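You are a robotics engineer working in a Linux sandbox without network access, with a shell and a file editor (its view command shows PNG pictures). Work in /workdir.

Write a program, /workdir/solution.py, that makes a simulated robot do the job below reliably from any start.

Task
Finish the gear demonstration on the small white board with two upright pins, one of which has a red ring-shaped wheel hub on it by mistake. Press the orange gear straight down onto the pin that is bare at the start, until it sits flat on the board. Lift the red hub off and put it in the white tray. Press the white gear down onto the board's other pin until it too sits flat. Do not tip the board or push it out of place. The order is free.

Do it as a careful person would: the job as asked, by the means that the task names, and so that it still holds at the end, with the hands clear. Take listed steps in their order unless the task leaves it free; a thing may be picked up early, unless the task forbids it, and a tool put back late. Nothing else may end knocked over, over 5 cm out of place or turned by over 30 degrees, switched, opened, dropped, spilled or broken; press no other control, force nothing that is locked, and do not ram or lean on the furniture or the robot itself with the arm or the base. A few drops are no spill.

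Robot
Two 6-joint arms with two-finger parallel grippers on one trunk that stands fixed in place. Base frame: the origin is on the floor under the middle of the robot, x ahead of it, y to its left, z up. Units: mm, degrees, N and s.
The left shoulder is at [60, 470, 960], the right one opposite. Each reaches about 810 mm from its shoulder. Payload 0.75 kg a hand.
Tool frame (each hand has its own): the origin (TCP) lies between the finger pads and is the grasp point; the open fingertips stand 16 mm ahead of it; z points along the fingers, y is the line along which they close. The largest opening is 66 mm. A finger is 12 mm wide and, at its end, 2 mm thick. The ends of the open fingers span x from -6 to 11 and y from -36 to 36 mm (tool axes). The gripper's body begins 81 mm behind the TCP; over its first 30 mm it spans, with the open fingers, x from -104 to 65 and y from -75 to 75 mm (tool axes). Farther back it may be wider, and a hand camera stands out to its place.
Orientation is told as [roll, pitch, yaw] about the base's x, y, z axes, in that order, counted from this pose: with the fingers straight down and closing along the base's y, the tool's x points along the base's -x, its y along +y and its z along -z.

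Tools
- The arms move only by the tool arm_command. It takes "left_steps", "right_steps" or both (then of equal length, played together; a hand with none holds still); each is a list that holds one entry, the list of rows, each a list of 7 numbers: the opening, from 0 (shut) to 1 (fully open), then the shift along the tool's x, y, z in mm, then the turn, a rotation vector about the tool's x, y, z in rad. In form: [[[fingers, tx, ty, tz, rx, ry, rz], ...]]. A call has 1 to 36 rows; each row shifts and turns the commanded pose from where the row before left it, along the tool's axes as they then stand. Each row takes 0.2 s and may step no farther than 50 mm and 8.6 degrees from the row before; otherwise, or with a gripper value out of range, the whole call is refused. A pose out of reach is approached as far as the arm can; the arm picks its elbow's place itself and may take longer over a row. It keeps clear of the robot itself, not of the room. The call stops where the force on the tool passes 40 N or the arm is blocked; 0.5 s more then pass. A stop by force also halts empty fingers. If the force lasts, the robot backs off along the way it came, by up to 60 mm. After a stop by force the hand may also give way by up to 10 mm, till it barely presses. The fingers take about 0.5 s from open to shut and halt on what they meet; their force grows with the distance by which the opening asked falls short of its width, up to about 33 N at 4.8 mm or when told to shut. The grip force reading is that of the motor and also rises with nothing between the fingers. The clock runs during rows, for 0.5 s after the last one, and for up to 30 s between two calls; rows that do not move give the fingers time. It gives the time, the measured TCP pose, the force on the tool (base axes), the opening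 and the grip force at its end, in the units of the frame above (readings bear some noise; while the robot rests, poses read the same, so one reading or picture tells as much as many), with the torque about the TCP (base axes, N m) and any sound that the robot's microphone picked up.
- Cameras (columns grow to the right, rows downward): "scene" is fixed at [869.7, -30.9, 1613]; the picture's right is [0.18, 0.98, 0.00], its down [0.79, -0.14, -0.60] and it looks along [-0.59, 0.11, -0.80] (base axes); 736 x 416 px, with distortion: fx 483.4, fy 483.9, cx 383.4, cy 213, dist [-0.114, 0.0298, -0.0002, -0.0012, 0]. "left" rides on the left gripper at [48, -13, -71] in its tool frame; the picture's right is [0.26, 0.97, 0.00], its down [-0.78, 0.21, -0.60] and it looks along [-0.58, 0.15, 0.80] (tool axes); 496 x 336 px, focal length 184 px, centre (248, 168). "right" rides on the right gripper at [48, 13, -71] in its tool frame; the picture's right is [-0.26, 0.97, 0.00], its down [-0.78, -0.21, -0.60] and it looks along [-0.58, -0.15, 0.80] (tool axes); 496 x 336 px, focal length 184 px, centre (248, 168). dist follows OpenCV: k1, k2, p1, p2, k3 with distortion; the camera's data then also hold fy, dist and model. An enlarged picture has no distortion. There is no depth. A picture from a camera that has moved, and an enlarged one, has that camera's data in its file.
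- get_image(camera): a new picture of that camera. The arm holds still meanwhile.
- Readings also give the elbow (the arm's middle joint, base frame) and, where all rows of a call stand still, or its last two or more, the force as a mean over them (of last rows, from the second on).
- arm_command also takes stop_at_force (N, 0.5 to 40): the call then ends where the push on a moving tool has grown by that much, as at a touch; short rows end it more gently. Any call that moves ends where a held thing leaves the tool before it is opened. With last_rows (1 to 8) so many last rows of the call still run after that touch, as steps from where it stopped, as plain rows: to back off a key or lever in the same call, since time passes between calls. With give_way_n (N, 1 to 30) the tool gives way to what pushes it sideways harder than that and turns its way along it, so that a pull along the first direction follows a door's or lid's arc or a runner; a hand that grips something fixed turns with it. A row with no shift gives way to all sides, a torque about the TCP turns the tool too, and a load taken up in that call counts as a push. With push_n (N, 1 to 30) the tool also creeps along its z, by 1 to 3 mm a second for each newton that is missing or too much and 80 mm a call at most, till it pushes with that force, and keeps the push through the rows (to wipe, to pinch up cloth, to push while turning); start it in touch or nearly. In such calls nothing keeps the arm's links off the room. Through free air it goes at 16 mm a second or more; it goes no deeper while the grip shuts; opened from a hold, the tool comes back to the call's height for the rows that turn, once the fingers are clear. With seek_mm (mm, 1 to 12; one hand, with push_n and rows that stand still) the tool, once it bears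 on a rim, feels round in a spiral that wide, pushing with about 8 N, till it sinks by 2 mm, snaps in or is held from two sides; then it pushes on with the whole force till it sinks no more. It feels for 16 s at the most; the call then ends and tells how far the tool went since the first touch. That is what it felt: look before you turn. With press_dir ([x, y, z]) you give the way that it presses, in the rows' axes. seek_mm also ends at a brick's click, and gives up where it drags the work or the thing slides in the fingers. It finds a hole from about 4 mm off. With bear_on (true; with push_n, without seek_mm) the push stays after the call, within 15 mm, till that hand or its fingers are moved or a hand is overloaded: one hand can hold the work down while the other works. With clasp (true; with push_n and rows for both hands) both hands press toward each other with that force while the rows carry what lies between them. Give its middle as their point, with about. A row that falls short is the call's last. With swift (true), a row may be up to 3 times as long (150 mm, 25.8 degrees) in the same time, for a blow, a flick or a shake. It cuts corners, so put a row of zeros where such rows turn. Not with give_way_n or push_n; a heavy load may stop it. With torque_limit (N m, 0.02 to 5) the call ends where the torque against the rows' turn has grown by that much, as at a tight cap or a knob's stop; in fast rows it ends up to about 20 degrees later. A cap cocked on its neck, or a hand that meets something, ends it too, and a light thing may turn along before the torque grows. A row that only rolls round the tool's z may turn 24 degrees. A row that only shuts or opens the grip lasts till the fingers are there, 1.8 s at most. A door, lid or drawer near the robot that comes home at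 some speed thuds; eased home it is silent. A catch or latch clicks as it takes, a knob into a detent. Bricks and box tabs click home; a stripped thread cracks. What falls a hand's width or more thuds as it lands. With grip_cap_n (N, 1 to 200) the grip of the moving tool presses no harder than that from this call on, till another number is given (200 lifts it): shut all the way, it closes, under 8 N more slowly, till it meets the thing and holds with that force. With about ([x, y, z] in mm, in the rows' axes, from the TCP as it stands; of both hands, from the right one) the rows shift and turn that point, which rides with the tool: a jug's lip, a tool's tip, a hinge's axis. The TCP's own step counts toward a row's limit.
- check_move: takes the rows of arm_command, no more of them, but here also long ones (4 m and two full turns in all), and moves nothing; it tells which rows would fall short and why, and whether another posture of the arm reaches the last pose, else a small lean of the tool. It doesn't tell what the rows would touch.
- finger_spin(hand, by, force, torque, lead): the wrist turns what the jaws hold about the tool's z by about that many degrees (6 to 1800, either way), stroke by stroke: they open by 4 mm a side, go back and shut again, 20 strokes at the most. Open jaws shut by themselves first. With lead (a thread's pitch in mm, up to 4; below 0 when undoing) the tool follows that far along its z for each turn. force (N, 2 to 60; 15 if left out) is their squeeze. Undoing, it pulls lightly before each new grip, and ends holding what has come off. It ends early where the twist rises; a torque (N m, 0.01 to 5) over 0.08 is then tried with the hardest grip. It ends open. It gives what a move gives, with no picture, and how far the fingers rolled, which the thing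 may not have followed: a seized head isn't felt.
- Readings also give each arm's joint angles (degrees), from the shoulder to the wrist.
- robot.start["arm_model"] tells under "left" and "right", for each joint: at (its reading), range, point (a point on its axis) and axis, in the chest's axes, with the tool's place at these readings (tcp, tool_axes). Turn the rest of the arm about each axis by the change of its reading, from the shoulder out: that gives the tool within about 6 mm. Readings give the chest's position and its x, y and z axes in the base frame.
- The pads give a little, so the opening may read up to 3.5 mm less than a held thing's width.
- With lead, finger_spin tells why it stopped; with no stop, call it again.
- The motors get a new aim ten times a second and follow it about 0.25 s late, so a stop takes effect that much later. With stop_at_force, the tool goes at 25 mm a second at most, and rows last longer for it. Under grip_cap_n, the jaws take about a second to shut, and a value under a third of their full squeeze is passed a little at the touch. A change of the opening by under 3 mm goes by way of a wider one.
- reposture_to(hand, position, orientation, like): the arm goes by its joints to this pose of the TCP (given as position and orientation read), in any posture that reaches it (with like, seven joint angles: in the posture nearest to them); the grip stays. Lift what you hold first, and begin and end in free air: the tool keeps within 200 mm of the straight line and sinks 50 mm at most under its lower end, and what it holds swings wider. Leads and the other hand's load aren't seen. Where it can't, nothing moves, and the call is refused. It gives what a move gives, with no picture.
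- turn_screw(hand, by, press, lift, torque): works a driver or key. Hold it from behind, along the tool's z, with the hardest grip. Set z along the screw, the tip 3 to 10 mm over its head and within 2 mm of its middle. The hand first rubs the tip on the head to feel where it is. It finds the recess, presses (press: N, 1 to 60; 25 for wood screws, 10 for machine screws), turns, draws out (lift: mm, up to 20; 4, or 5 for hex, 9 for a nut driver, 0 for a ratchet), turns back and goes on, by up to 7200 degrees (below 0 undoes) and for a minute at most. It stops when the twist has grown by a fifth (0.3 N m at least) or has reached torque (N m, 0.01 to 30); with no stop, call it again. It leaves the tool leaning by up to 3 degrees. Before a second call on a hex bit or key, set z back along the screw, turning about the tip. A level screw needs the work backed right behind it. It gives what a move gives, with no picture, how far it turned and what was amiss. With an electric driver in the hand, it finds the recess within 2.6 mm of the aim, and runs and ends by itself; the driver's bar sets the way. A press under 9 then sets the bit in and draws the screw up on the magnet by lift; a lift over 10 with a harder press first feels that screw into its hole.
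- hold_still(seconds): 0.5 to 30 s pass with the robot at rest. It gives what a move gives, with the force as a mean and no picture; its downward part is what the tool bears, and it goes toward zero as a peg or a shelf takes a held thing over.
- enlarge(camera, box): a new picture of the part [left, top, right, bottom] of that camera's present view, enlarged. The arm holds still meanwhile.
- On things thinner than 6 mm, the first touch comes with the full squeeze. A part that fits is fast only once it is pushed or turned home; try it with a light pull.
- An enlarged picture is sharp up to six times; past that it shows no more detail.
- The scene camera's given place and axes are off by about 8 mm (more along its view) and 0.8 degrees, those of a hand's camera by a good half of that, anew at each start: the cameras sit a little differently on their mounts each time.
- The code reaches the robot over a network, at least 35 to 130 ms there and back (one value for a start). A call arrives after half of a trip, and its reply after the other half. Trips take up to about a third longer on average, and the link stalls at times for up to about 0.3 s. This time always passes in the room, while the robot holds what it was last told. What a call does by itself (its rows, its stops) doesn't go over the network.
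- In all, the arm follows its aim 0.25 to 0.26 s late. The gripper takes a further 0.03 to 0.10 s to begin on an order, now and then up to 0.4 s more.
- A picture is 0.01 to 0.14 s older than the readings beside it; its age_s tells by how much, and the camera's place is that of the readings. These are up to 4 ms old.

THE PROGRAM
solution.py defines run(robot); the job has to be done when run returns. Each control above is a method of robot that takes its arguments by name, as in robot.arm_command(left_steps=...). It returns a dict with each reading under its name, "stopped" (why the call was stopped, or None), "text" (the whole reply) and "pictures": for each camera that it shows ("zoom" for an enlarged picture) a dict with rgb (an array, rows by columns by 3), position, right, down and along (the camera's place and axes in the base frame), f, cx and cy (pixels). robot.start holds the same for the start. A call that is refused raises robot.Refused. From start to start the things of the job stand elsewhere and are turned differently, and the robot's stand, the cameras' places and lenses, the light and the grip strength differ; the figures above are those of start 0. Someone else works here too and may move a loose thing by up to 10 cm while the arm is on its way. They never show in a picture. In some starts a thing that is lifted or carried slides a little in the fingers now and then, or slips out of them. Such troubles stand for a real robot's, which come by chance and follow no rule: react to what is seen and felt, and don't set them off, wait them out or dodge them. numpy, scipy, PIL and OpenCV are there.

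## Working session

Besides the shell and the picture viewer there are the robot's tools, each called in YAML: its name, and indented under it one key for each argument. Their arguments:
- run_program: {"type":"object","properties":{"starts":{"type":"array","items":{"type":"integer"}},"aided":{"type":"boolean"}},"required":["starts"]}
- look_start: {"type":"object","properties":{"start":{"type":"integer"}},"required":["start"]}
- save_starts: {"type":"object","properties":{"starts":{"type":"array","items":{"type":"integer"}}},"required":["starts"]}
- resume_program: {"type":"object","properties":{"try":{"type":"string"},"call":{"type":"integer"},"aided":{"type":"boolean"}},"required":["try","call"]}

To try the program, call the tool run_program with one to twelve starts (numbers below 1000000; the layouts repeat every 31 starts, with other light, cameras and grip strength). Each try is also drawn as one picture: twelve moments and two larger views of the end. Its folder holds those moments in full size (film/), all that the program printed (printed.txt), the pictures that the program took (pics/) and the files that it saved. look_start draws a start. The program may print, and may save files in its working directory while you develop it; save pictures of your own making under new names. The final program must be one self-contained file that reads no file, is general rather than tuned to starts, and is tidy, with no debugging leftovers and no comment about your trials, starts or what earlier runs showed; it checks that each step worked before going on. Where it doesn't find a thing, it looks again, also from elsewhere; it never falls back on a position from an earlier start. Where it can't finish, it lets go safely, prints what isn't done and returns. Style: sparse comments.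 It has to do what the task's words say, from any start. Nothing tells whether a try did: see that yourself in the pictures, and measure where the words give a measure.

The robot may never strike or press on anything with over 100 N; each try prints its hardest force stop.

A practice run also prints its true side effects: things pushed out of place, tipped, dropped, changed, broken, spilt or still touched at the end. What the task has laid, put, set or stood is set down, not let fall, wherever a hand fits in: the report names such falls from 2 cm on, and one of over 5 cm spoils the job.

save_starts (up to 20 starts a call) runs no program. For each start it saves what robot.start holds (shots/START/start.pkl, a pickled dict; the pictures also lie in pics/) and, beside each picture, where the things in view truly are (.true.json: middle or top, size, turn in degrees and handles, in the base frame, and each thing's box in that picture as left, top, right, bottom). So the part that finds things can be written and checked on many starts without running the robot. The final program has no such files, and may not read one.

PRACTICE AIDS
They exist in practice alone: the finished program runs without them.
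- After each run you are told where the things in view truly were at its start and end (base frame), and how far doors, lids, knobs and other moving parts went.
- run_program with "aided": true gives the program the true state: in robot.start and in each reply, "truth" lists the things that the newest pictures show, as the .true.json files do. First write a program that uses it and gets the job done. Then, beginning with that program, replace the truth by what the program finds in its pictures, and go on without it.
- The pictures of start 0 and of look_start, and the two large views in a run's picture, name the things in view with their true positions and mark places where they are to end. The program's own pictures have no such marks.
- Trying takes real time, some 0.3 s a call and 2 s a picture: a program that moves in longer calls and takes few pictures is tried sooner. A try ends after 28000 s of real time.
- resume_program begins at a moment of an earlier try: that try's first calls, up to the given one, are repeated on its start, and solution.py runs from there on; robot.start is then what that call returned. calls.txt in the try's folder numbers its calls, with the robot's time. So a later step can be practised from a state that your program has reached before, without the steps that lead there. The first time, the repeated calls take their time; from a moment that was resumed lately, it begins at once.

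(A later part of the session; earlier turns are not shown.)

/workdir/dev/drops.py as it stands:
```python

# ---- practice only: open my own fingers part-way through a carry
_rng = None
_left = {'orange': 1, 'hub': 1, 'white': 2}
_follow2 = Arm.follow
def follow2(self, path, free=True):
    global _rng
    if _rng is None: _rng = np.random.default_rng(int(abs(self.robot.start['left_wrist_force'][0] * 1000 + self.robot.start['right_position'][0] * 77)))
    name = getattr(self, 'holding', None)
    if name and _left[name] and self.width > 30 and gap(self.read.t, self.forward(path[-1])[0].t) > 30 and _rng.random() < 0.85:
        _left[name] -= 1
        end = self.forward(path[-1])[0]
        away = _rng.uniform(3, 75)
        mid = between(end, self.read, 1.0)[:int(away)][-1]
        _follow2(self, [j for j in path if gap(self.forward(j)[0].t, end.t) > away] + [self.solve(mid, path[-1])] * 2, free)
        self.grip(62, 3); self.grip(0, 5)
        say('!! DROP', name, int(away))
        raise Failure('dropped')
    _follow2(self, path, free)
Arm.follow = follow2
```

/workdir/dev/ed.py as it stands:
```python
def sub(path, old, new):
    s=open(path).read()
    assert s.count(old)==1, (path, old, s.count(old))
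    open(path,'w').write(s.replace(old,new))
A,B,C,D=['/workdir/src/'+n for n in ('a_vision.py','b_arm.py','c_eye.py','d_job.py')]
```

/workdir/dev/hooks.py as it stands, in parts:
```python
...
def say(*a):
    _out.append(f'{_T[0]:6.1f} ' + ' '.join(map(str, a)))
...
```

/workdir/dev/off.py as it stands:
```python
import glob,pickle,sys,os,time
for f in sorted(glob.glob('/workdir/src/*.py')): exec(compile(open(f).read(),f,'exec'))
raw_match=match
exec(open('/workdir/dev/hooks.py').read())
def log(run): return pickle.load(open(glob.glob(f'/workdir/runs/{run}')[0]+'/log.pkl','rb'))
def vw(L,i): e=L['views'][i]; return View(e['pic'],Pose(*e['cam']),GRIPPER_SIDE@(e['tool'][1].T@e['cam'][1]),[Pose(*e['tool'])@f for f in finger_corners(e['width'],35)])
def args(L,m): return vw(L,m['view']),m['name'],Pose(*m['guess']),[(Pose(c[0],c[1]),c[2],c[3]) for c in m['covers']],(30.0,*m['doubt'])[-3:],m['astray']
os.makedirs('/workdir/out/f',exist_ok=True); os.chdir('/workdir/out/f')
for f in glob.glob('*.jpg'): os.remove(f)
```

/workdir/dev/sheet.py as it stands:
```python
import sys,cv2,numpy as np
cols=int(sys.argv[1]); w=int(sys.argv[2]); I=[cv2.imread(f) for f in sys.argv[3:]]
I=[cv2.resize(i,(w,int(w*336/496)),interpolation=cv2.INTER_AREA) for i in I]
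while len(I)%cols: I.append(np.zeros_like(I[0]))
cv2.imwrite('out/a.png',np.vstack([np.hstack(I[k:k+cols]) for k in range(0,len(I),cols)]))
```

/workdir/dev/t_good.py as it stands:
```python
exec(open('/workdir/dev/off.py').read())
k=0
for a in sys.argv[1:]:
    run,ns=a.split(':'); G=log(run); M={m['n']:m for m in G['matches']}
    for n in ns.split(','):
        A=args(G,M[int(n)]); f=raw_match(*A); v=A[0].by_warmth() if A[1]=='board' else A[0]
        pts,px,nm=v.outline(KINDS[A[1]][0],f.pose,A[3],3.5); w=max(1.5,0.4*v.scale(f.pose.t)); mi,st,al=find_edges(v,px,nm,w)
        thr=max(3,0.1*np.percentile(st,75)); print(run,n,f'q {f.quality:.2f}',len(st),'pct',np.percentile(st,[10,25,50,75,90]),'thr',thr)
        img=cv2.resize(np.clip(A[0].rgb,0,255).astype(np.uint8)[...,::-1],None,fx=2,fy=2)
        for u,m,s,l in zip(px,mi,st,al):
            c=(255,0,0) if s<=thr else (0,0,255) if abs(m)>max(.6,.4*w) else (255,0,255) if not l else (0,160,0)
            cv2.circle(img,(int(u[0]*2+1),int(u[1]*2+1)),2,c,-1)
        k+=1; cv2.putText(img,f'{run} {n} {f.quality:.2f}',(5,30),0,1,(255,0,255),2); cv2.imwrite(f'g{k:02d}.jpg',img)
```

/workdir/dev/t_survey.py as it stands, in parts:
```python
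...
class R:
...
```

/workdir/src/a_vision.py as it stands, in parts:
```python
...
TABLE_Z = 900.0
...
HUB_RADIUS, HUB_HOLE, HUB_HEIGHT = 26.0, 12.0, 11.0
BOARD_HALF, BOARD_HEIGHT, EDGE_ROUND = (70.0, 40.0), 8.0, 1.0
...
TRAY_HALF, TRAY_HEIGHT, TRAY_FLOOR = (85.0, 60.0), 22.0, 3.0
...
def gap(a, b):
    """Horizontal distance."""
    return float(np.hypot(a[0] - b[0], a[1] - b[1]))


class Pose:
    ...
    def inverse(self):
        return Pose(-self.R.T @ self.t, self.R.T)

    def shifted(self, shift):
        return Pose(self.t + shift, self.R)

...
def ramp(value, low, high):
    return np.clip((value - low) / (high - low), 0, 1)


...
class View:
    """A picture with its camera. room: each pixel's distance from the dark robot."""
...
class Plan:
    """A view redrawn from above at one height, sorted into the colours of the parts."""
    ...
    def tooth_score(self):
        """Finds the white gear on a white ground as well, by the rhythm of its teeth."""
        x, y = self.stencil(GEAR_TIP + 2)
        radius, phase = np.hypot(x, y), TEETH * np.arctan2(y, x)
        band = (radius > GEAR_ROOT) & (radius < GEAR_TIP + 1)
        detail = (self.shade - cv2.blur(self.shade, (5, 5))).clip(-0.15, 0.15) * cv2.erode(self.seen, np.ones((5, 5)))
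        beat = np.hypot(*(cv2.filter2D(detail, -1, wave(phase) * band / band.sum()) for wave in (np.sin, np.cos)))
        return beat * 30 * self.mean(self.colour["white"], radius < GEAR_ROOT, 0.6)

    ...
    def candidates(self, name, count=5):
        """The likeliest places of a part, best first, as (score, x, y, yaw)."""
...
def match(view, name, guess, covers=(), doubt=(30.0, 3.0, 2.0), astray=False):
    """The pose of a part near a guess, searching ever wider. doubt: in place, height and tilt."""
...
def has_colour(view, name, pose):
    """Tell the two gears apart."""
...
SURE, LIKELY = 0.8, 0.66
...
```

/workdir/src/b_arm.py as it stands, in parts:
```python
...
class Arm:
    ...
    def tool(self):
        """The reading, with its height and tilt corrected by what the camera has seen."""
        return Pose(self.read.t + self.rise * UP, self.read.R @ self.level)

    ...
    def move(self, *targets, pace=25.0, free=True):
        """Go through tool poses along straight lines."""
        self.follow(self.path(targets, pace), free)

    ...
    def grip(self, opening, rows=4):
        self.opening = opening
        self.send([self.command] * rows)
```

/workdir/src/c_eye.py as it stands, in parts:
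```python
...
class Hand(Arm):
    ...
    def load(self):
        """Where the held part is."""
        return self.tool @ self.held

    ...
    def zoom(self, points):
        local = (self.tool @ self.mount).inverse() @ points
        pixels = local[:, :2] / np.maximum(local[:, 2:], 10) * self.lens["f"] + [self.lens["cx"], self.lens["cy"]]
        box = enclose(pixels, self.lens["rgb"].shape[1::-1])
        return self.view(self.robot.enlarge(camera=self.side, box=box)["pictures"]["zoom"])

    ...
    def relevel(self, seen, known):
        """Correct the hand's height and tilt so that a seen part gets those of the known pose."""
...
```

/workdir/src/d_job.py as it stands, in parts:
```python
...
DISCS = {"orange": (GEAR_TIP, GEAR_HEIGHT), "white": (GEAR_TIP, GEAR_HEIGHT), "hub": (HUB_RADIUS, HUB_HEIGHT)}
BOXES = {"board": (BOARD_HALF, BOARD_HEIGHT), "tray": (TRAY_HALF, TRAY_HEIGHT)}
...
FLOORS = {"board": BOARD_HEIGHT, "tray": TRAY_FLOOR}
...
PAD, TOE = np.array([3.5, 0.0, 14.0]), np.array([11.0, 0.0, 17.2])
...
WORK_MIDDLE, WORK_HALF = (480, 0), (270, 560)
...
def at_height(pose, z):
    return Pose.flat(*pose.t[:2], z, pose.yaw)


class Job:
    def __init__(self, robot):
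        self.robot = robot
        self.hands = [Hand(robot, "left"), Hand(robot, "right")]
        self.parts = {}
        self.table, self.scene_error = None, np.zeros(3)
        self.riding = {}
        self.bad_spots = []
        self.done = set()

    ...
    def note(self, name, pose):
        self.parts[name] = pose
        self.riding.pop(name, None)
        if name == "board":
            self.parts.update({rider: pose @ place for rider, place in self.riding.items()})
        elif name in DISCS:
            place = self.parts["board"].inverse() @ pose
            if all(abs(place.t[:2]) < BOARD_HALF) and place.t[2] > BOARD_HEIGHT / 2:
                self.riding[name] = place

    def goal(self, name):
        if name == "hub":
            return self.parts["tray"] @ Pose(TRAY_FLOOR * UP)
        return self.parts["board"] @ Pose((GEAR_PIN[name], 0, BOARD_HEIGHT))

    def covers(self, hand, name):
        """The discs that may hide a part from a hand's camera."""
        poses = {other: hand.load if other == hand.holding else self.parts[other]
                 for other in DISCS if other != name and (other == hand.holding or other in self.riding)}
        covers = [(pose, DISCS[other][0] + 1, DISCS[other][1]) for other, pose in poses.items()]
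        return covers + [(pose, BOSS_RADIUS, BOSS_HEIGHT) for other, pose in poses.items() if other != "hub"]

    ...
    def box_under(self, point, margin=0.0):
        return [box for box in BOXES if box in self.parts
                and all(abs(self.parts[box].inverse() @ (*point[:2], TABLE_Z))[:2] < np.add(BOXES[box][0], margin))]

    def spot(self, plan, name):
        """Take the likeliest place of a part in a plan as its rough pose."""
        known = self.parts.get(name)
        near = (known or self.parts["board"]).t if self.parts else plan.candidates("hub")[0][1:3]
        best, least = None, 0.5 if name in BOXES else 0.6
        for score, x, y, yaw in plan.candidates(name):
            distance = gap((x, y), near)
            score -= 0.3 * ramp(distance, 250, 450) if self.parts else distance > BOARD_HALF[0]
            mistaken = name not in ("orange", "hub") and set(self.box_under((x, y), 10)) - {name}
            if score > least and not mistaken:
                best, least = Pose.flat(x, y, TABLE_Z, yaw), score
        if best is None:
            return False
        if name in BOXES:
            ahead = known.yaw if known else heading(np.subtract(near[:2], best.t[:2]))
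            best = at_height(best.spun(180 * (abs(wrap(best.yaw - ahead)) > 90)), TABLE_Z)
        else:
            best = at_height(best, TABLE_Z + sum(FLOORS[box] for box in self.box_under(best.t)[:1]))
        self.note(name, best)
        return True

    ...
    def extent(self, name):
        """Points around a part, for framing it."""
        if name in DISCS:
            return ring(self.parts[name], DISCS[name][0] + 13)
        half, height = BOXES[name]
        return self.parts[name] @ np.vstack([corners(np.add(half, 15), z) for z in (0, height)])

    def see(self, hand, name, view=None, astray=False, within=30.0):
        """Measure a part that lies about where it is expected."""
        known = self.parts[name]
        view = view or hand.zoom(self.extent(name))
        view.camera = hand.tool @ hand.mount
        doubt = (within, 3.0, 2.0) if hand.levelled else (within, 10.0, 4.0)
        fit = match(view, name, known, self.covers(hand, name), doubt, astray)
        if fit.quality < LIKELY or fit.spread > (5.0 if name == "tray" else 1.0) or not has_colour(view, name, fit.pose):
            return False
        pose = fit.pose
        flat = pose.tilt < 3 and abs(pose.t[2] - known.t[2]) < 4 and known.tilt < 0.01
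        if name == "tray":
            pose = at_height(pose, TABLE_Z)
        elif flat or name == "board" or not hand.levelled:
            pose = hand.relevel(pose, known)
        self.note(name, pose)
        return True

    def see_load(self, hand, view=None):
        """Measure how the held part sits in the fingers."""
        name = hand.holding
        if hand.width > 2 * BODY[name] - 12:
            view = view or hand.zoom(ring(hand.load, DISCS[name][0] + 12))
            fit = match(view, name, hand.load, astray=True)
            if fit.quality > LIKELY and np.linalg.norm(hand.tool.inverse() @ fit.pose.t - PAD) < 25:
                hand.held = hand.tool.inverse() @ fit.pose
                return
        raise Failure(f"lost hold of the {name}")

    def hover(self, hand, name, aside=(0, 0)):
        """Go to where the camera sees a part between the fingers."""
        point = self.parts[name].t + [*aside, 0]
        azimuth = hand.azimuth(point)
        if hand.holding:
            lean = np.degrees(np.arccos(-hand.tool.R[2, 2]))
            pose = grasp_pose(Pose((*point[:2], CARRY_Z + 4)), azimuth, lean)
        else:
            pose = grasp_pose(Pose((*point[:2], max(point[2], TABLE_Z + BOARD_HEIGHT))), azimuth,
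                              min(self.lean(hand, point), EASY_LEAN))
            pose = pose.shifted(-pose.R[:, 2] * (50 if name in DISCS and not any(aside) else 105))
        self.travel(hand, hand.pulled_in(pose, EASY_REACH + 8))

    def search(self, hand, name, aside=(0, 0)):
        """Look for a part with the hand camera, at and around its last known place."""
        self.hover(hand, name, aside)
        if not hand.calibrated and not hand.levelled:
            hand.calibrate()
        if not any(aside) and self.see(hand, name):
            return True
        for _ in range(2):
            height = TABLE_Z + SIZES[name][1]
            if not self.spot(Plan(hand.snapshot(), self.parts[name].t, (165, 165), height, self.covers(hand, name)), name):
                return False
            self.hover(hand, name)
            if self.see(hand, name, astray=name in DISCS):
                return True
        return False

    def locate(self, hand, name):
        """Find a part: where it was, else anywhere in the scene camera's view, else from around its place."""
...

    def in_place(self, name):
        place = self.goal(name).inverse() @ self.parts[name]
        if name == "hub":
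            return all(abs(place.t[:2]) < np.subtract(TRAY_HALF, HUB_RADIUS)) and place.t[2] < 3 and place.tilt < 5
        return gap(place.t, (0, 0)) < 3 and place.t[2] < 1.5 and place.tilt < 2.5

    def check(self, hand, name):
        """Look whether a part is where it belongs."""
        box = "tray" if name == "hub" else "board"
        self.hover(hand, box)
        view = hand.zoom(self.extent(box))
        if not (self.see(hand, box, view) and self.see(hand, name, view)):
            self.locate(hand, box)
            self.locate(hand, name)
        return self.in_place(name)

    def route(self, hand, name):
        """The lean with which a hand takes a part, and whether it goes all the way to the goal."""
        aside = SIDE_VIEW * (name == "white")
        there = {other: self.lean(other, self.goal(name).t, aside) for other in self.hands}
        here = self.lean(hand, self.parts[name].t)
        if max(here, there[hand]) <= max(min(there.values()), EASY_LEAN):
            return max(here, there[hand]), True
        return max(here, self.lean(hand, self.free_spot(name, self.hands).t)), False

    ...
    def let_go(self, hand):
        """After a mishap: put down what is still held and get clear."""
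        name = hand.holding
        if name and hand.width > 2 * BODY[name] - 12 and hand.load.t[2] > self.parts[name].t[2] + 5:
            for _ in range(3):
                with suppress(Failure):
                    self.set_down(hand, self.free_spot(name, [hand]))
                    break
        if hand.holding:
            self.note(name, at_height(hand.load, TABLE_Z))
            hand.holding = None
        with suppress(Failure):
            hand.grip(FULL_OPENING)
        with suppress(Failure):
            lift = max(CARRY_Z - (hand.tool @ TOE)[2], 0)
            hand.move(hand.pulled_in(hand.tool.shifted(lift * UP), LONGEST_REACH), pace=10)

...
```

```bash
cd /workdir && python - <<'EOF'
exec(open('/workdir/dev/ed.py').read())
sub(A,"return beat * 30 *","return 22 * beat *")
sub(D,'''        for score, x, y, yaw in plan.candidates(name):
            distance = gap((x, y), near)
            score -= 0.3 * ramp(distance, 250, 450) if self.parts else distance > BOARD_HALF[0]
            mistaken = name not in ("orange", "hub") and set(self.box_under((x, y), 10)) - {name}
            if score > least and not mistaken:
                best, least = Pose.flat(x, y, TABLE_Z, yaw), score
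''','''        for sign in [name, "teeth"] if name == "white" else [name]:
            for score, x, y, yaw in plan.candidates(sign):
                distance = gap((x, y), near)
                score -= 0.3 * ramp(distance, 250, 450) if self.parts else distance > BOARD_HALF[0]
                mistaken = sign in ("white", *BOXES) and set(self.box_under((x, y), 10)) - {name}
                if score > least and not mistaken:
                    best, least = Pose.flat(x, y, TABLE_Z, yaw), score
''')

sub(D,'''        self.bad_spots = []
''','''        self.fallen = set()
        self.bad_spots = []
''')
s=open(D).read()
i,j=s.index('    def see(self'),s.index('    def see_load(')
s=s[:i]+'''    def see(self, hand, name, view=None, astray=False, within=30.0):
        """Measure a part that lies about where it is expected; what lies flat also levels the hand."""
        known, shared = self.parts[name], view is not None
        view = view or hand.zoom(self.extent(name))
        view.camera = hand.tool @ hand.mount
        doubt = (within, 3.0, 2.0) if hand.levelled else (within, 10.0, 4.0)
        fit = match(view, name, known, self.covers(hand, name), doubt, astray)
        pose = fit.pose
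        if fit.quality < LIKELY or fit.spread > (5.0 if name == "tray" else 1.0) or not has_colour(view, name, pose):
            return False
        if hand.levelled:
            flat = pose.tilt < 3 and abs(pose.t[2] - known.t[2]) < 4 and known.tilt < 0.01
        else:
            flat = pose.tilt < 9 and name not in self.fallen
        if name == "tray":
            pose = at_height(pose, TABLE_Z)
        elif name == "board" or flat and not shared:
            pose = hand.relevel(pose, known)
        self.note(name, pose)
        return True

'''+s[j:]
i,j=s.index('    def in_place('),s.index('    def route(')
s=s[:i]+'''    def in_place(self, name):
        place = self.goal(name).inverse() @ self.parts[name]
        if name == "hub":
            return all(abs(place.t[:2]) < np.subtract(TRAY_HALF, HUB_RADIUS - 3)) and place.t[2] < 7 and place.tilt < 9
        return gap(place.t, (0, 0)) < 8 and place.t[2] < 3.5 and place.tilt < 4

    def check(self, hand, name):
        """Look whether a part is where it belongs, if possible with both in one picture."""
        box = "tray" if name == "hub" else "board"
        for last_look in (False, True):
            self.hover(hand, box)
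            view = hand.zoom(self.extent(box))
            if self.see(hand, box, view) and self.see(hand, name, view):
                break
            self.locate(hand, box)
            self.locate(hand, name)
        return self.in_place(name)

'''.replace("for last_look in (False, True):","for _ in range(2):")+s[j:]
open(D,'w').write(s)
sub(D,'''            self.note(name, at_height(hand.load, TABLE_Z))
            hand.holding = None''','''            self.note(name, at_height(hand.load, self.ground(hand.load.t)))
            self.fallen.add(name)
            hand.holding = None''')
sub(D,'''            best = at_height(best, TABLE_Z + sum(FLOORS[box] for box in self.box_under(best.t)[:1]))''','''            best = at_height(best, self.ground(best.t))''')
sub(D,'''    def spot(self, plan, name):''','''    def ground(self, point):
        return TABLE_Z + max([FLOORS[box] for box in self.box_under(point)], default=0)

    def spot(self, plan, name):''')
sub(D,'''        self.riding.pop(name, None)
        hand.move(''','''        self.riding.pop(name, None)
        self.fallen.discard(name)
        hand.move(''')
sub(D,'''            pose = pose.shifted(-pose.R[:, 2] * (50 if name in DISCS and not any(aside) else 105))
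''','''            close = name in DISCS and not any(aside)
            pose = pose @ Pose((0, 0, -50) if close else (20, 0, -110))
''')
sub(D,'''            if fit.quality > LIKELY and np.linalg.norm(hand.tool.inverse() @ fit.pose.t - PAD) < 25:
''','''            needed = 0.5 if np.linalg.norm(fit.pose.t - hand.load.t) < 1.5 else LIKELY
            if fit.quality > needed and np.linalg.norm(hand.tool.inverse() @ fit.pose.t - PAD) < 25:
''')
sub('dev/drops.py',"        say('!! DROP'","        self.move(self.tool.shifted([*_rng.uniform(-22, 22, 2), 0]))\n        say('!! DROP'")
sub('dev/drops.py',"        self.grip(62, 3); self.grip(0, 5)\n","        self.grip(62, 3); self.grip(0, 5); self.width = 0\n")
EOF
cat dev/t_survey.py; cat > dev/t_teeth2.py <<'EOF'
exec(open('/workdir/dev/off.py').read())
import json
for s in range(31):
    d=pickle.load(open(f'/workdir/shots/{s}/start.pkl','rb')); T=json.load(open(f'/workdir/shots/{s}/pics/000_scene.true.json'))['things']
    g=sorted([x['centre'] for x in T if x['name']=='bored gear'],key=lambda c:c[1])[-1]
    pl=Plan(View(d['pictures']['scene']),WORK_MIDDLE,WORK_HALF,TABLE_Z+10)
    print(s,[(round(a[0],2),round(gap(a[1:3],g))) for a in pl.candidates('teeth',3)],end='; ')
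EOF
python dev/t_teeth2.py; python dev/t_good.py 020_start113:11,52,65,42 020_start112:1 018_start100:1 && python dev/sheet.py 2 930 out/f/*.jpg
```

```text
import sys,json,pickle,time,glob
for f in sorted(glob.glob('/workdir/src/*.py')): exec(compile(open(f).read(),f,'exec'))
class R:
    @staticmethod
    def get_image(camera): return R.start
o=[]
for s in range(31):
    t=json.load(open(f'/workdir/shots/{s}/pics/000_scene.true.json'))['things']
    R.start=pickle.load(open(f'/workdir/shots/{s}/start.pkl','rb'))
    g=sorted([x['centre'] for x in t if x['name']=='bored gear'],key=lambda c:c[1]); D={x['name']:x.get('centre',x.get('top')) for x in t}
    T=dict(orange=g[0],white=g[1],hub=D['wheel hub'],board=D['gear board'],tray=D['white sorting tray'])
    J=Job(R); m=J.overview(["board","tray",*DISCS])
    e=J.parts['board'].t-np.array(T['board'])
    o.append(f"{s}:{m or ''} {np.hypot(*e[:2]):.0f} y{J.parts['board'].yaw:.0f} "+','.join(f"{gap(J.parts[k].t-e,T[k]):.0f}" for k in J.parts if k!='board')+' '+''.join(r[0] for r in J.riding))
print(' | '.join(o))
0 [(1.58, 3), (0.35, 788), (0.33, 159)]; 1 [(1.73, 14), (0.33, 193), (0.32, 183)]; 2 [(1.34, 21), (0.43, 191), (0.22, 471)]; 3 [(1.47, 27), (0.3, 132), (0.29, 177)]; 4 [(0.38, 702), (0.35, 663), (0.31, 707)]; 5 [(1.5, 2), (0.42, 883), (0.39, 825)]; 6 [(1.01, 6), (0.3, 211), (0.29, 320)]; 7 [(1.47, 12), (0.48, 761), (0.38, 859)]; 8 [(1.32, 12), (0.47, 734), (0.46, 690)]; 9 [(1.34, 16), (0.5, 646), (0.38, 685)]; 10 [(1.63, 10), (0.54, 686), (0.42, 732)]; 11 [(1.7, 3), (0.29, 120), (0.29, 782)]; 12 [(1.04, 18), (0.43, 791), (0.42, 850)]; 13 [(1.58, 3), (0.54, 828), (0.49, 725)]; 14 [(1.61, 9), (0.46, 778), (0.43, 744)]; 15 [(1.7, 6), (0.53, 738), (0.44, 782)]; 16 [(1.53, 10), (0.28, 144), (0.26, 330)]; 17 [(0.43, 28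), (0.26, 324), (0.25, 391)]; 18 [(1.15, 19), (0.31, 176), (0.25, 356)]; 19 [(1.13, 7), (0.33, 113), (0.28, 58)]; 20 [(1.19, 9), (0.47, 123), (0.25, 410)]; 21 [(1.42, 15), (0.38, 172), (0.25, 728)]; 22 [(0.73, 52), (0.52, 593), (0.45, 581)]; 23 [(1.84, 6), (0.4, 789), (0.35, 759)]; 24 [(1.19, 16), (0.42, 775), (0.34, 153)]; 25 [(1.25, 11), (0.41, 95), (0.29, 163)]; 26 [(1.07, 9), (0.28, 118), (0.28, 141)]; 27 [(1.57, 16), (0.47, 817), (0.42, 765)]; 28 [(1.58, 11), (0.28, 396), (0.28, 150)]; 29 [(1.72, 27), (0.43, 710), (0.38, 759)]; 30 [(1.35, 11), (0.32, 335), (0.3, 155)]; 020_start113 11 q 0.82 170 pct [18.61 35.55 48.3  67.09 81.81] thr 6.7090983
020_start113 52 q 0.71 166 pct [16.15 28.26 40.57 51.46 67.03] thr 5.1464157
020_start113 65 q 0.72 170 pct [17.79 30.   40.99 52.11 71.04] thr 5.2108564
020_start113 42 q 0.72 132 pct [15.66 19.9  23.75 26.28 43.83] thr 3
020_start112 1 q 0.64 203 pct [15.51 30.19 36.54 40.07 43.45] thr 4.0072174
018_start100 1 q 0.77 221 pct [ 5.96 24.05 31.43 34.38 41.26] thr 3.4384658
```

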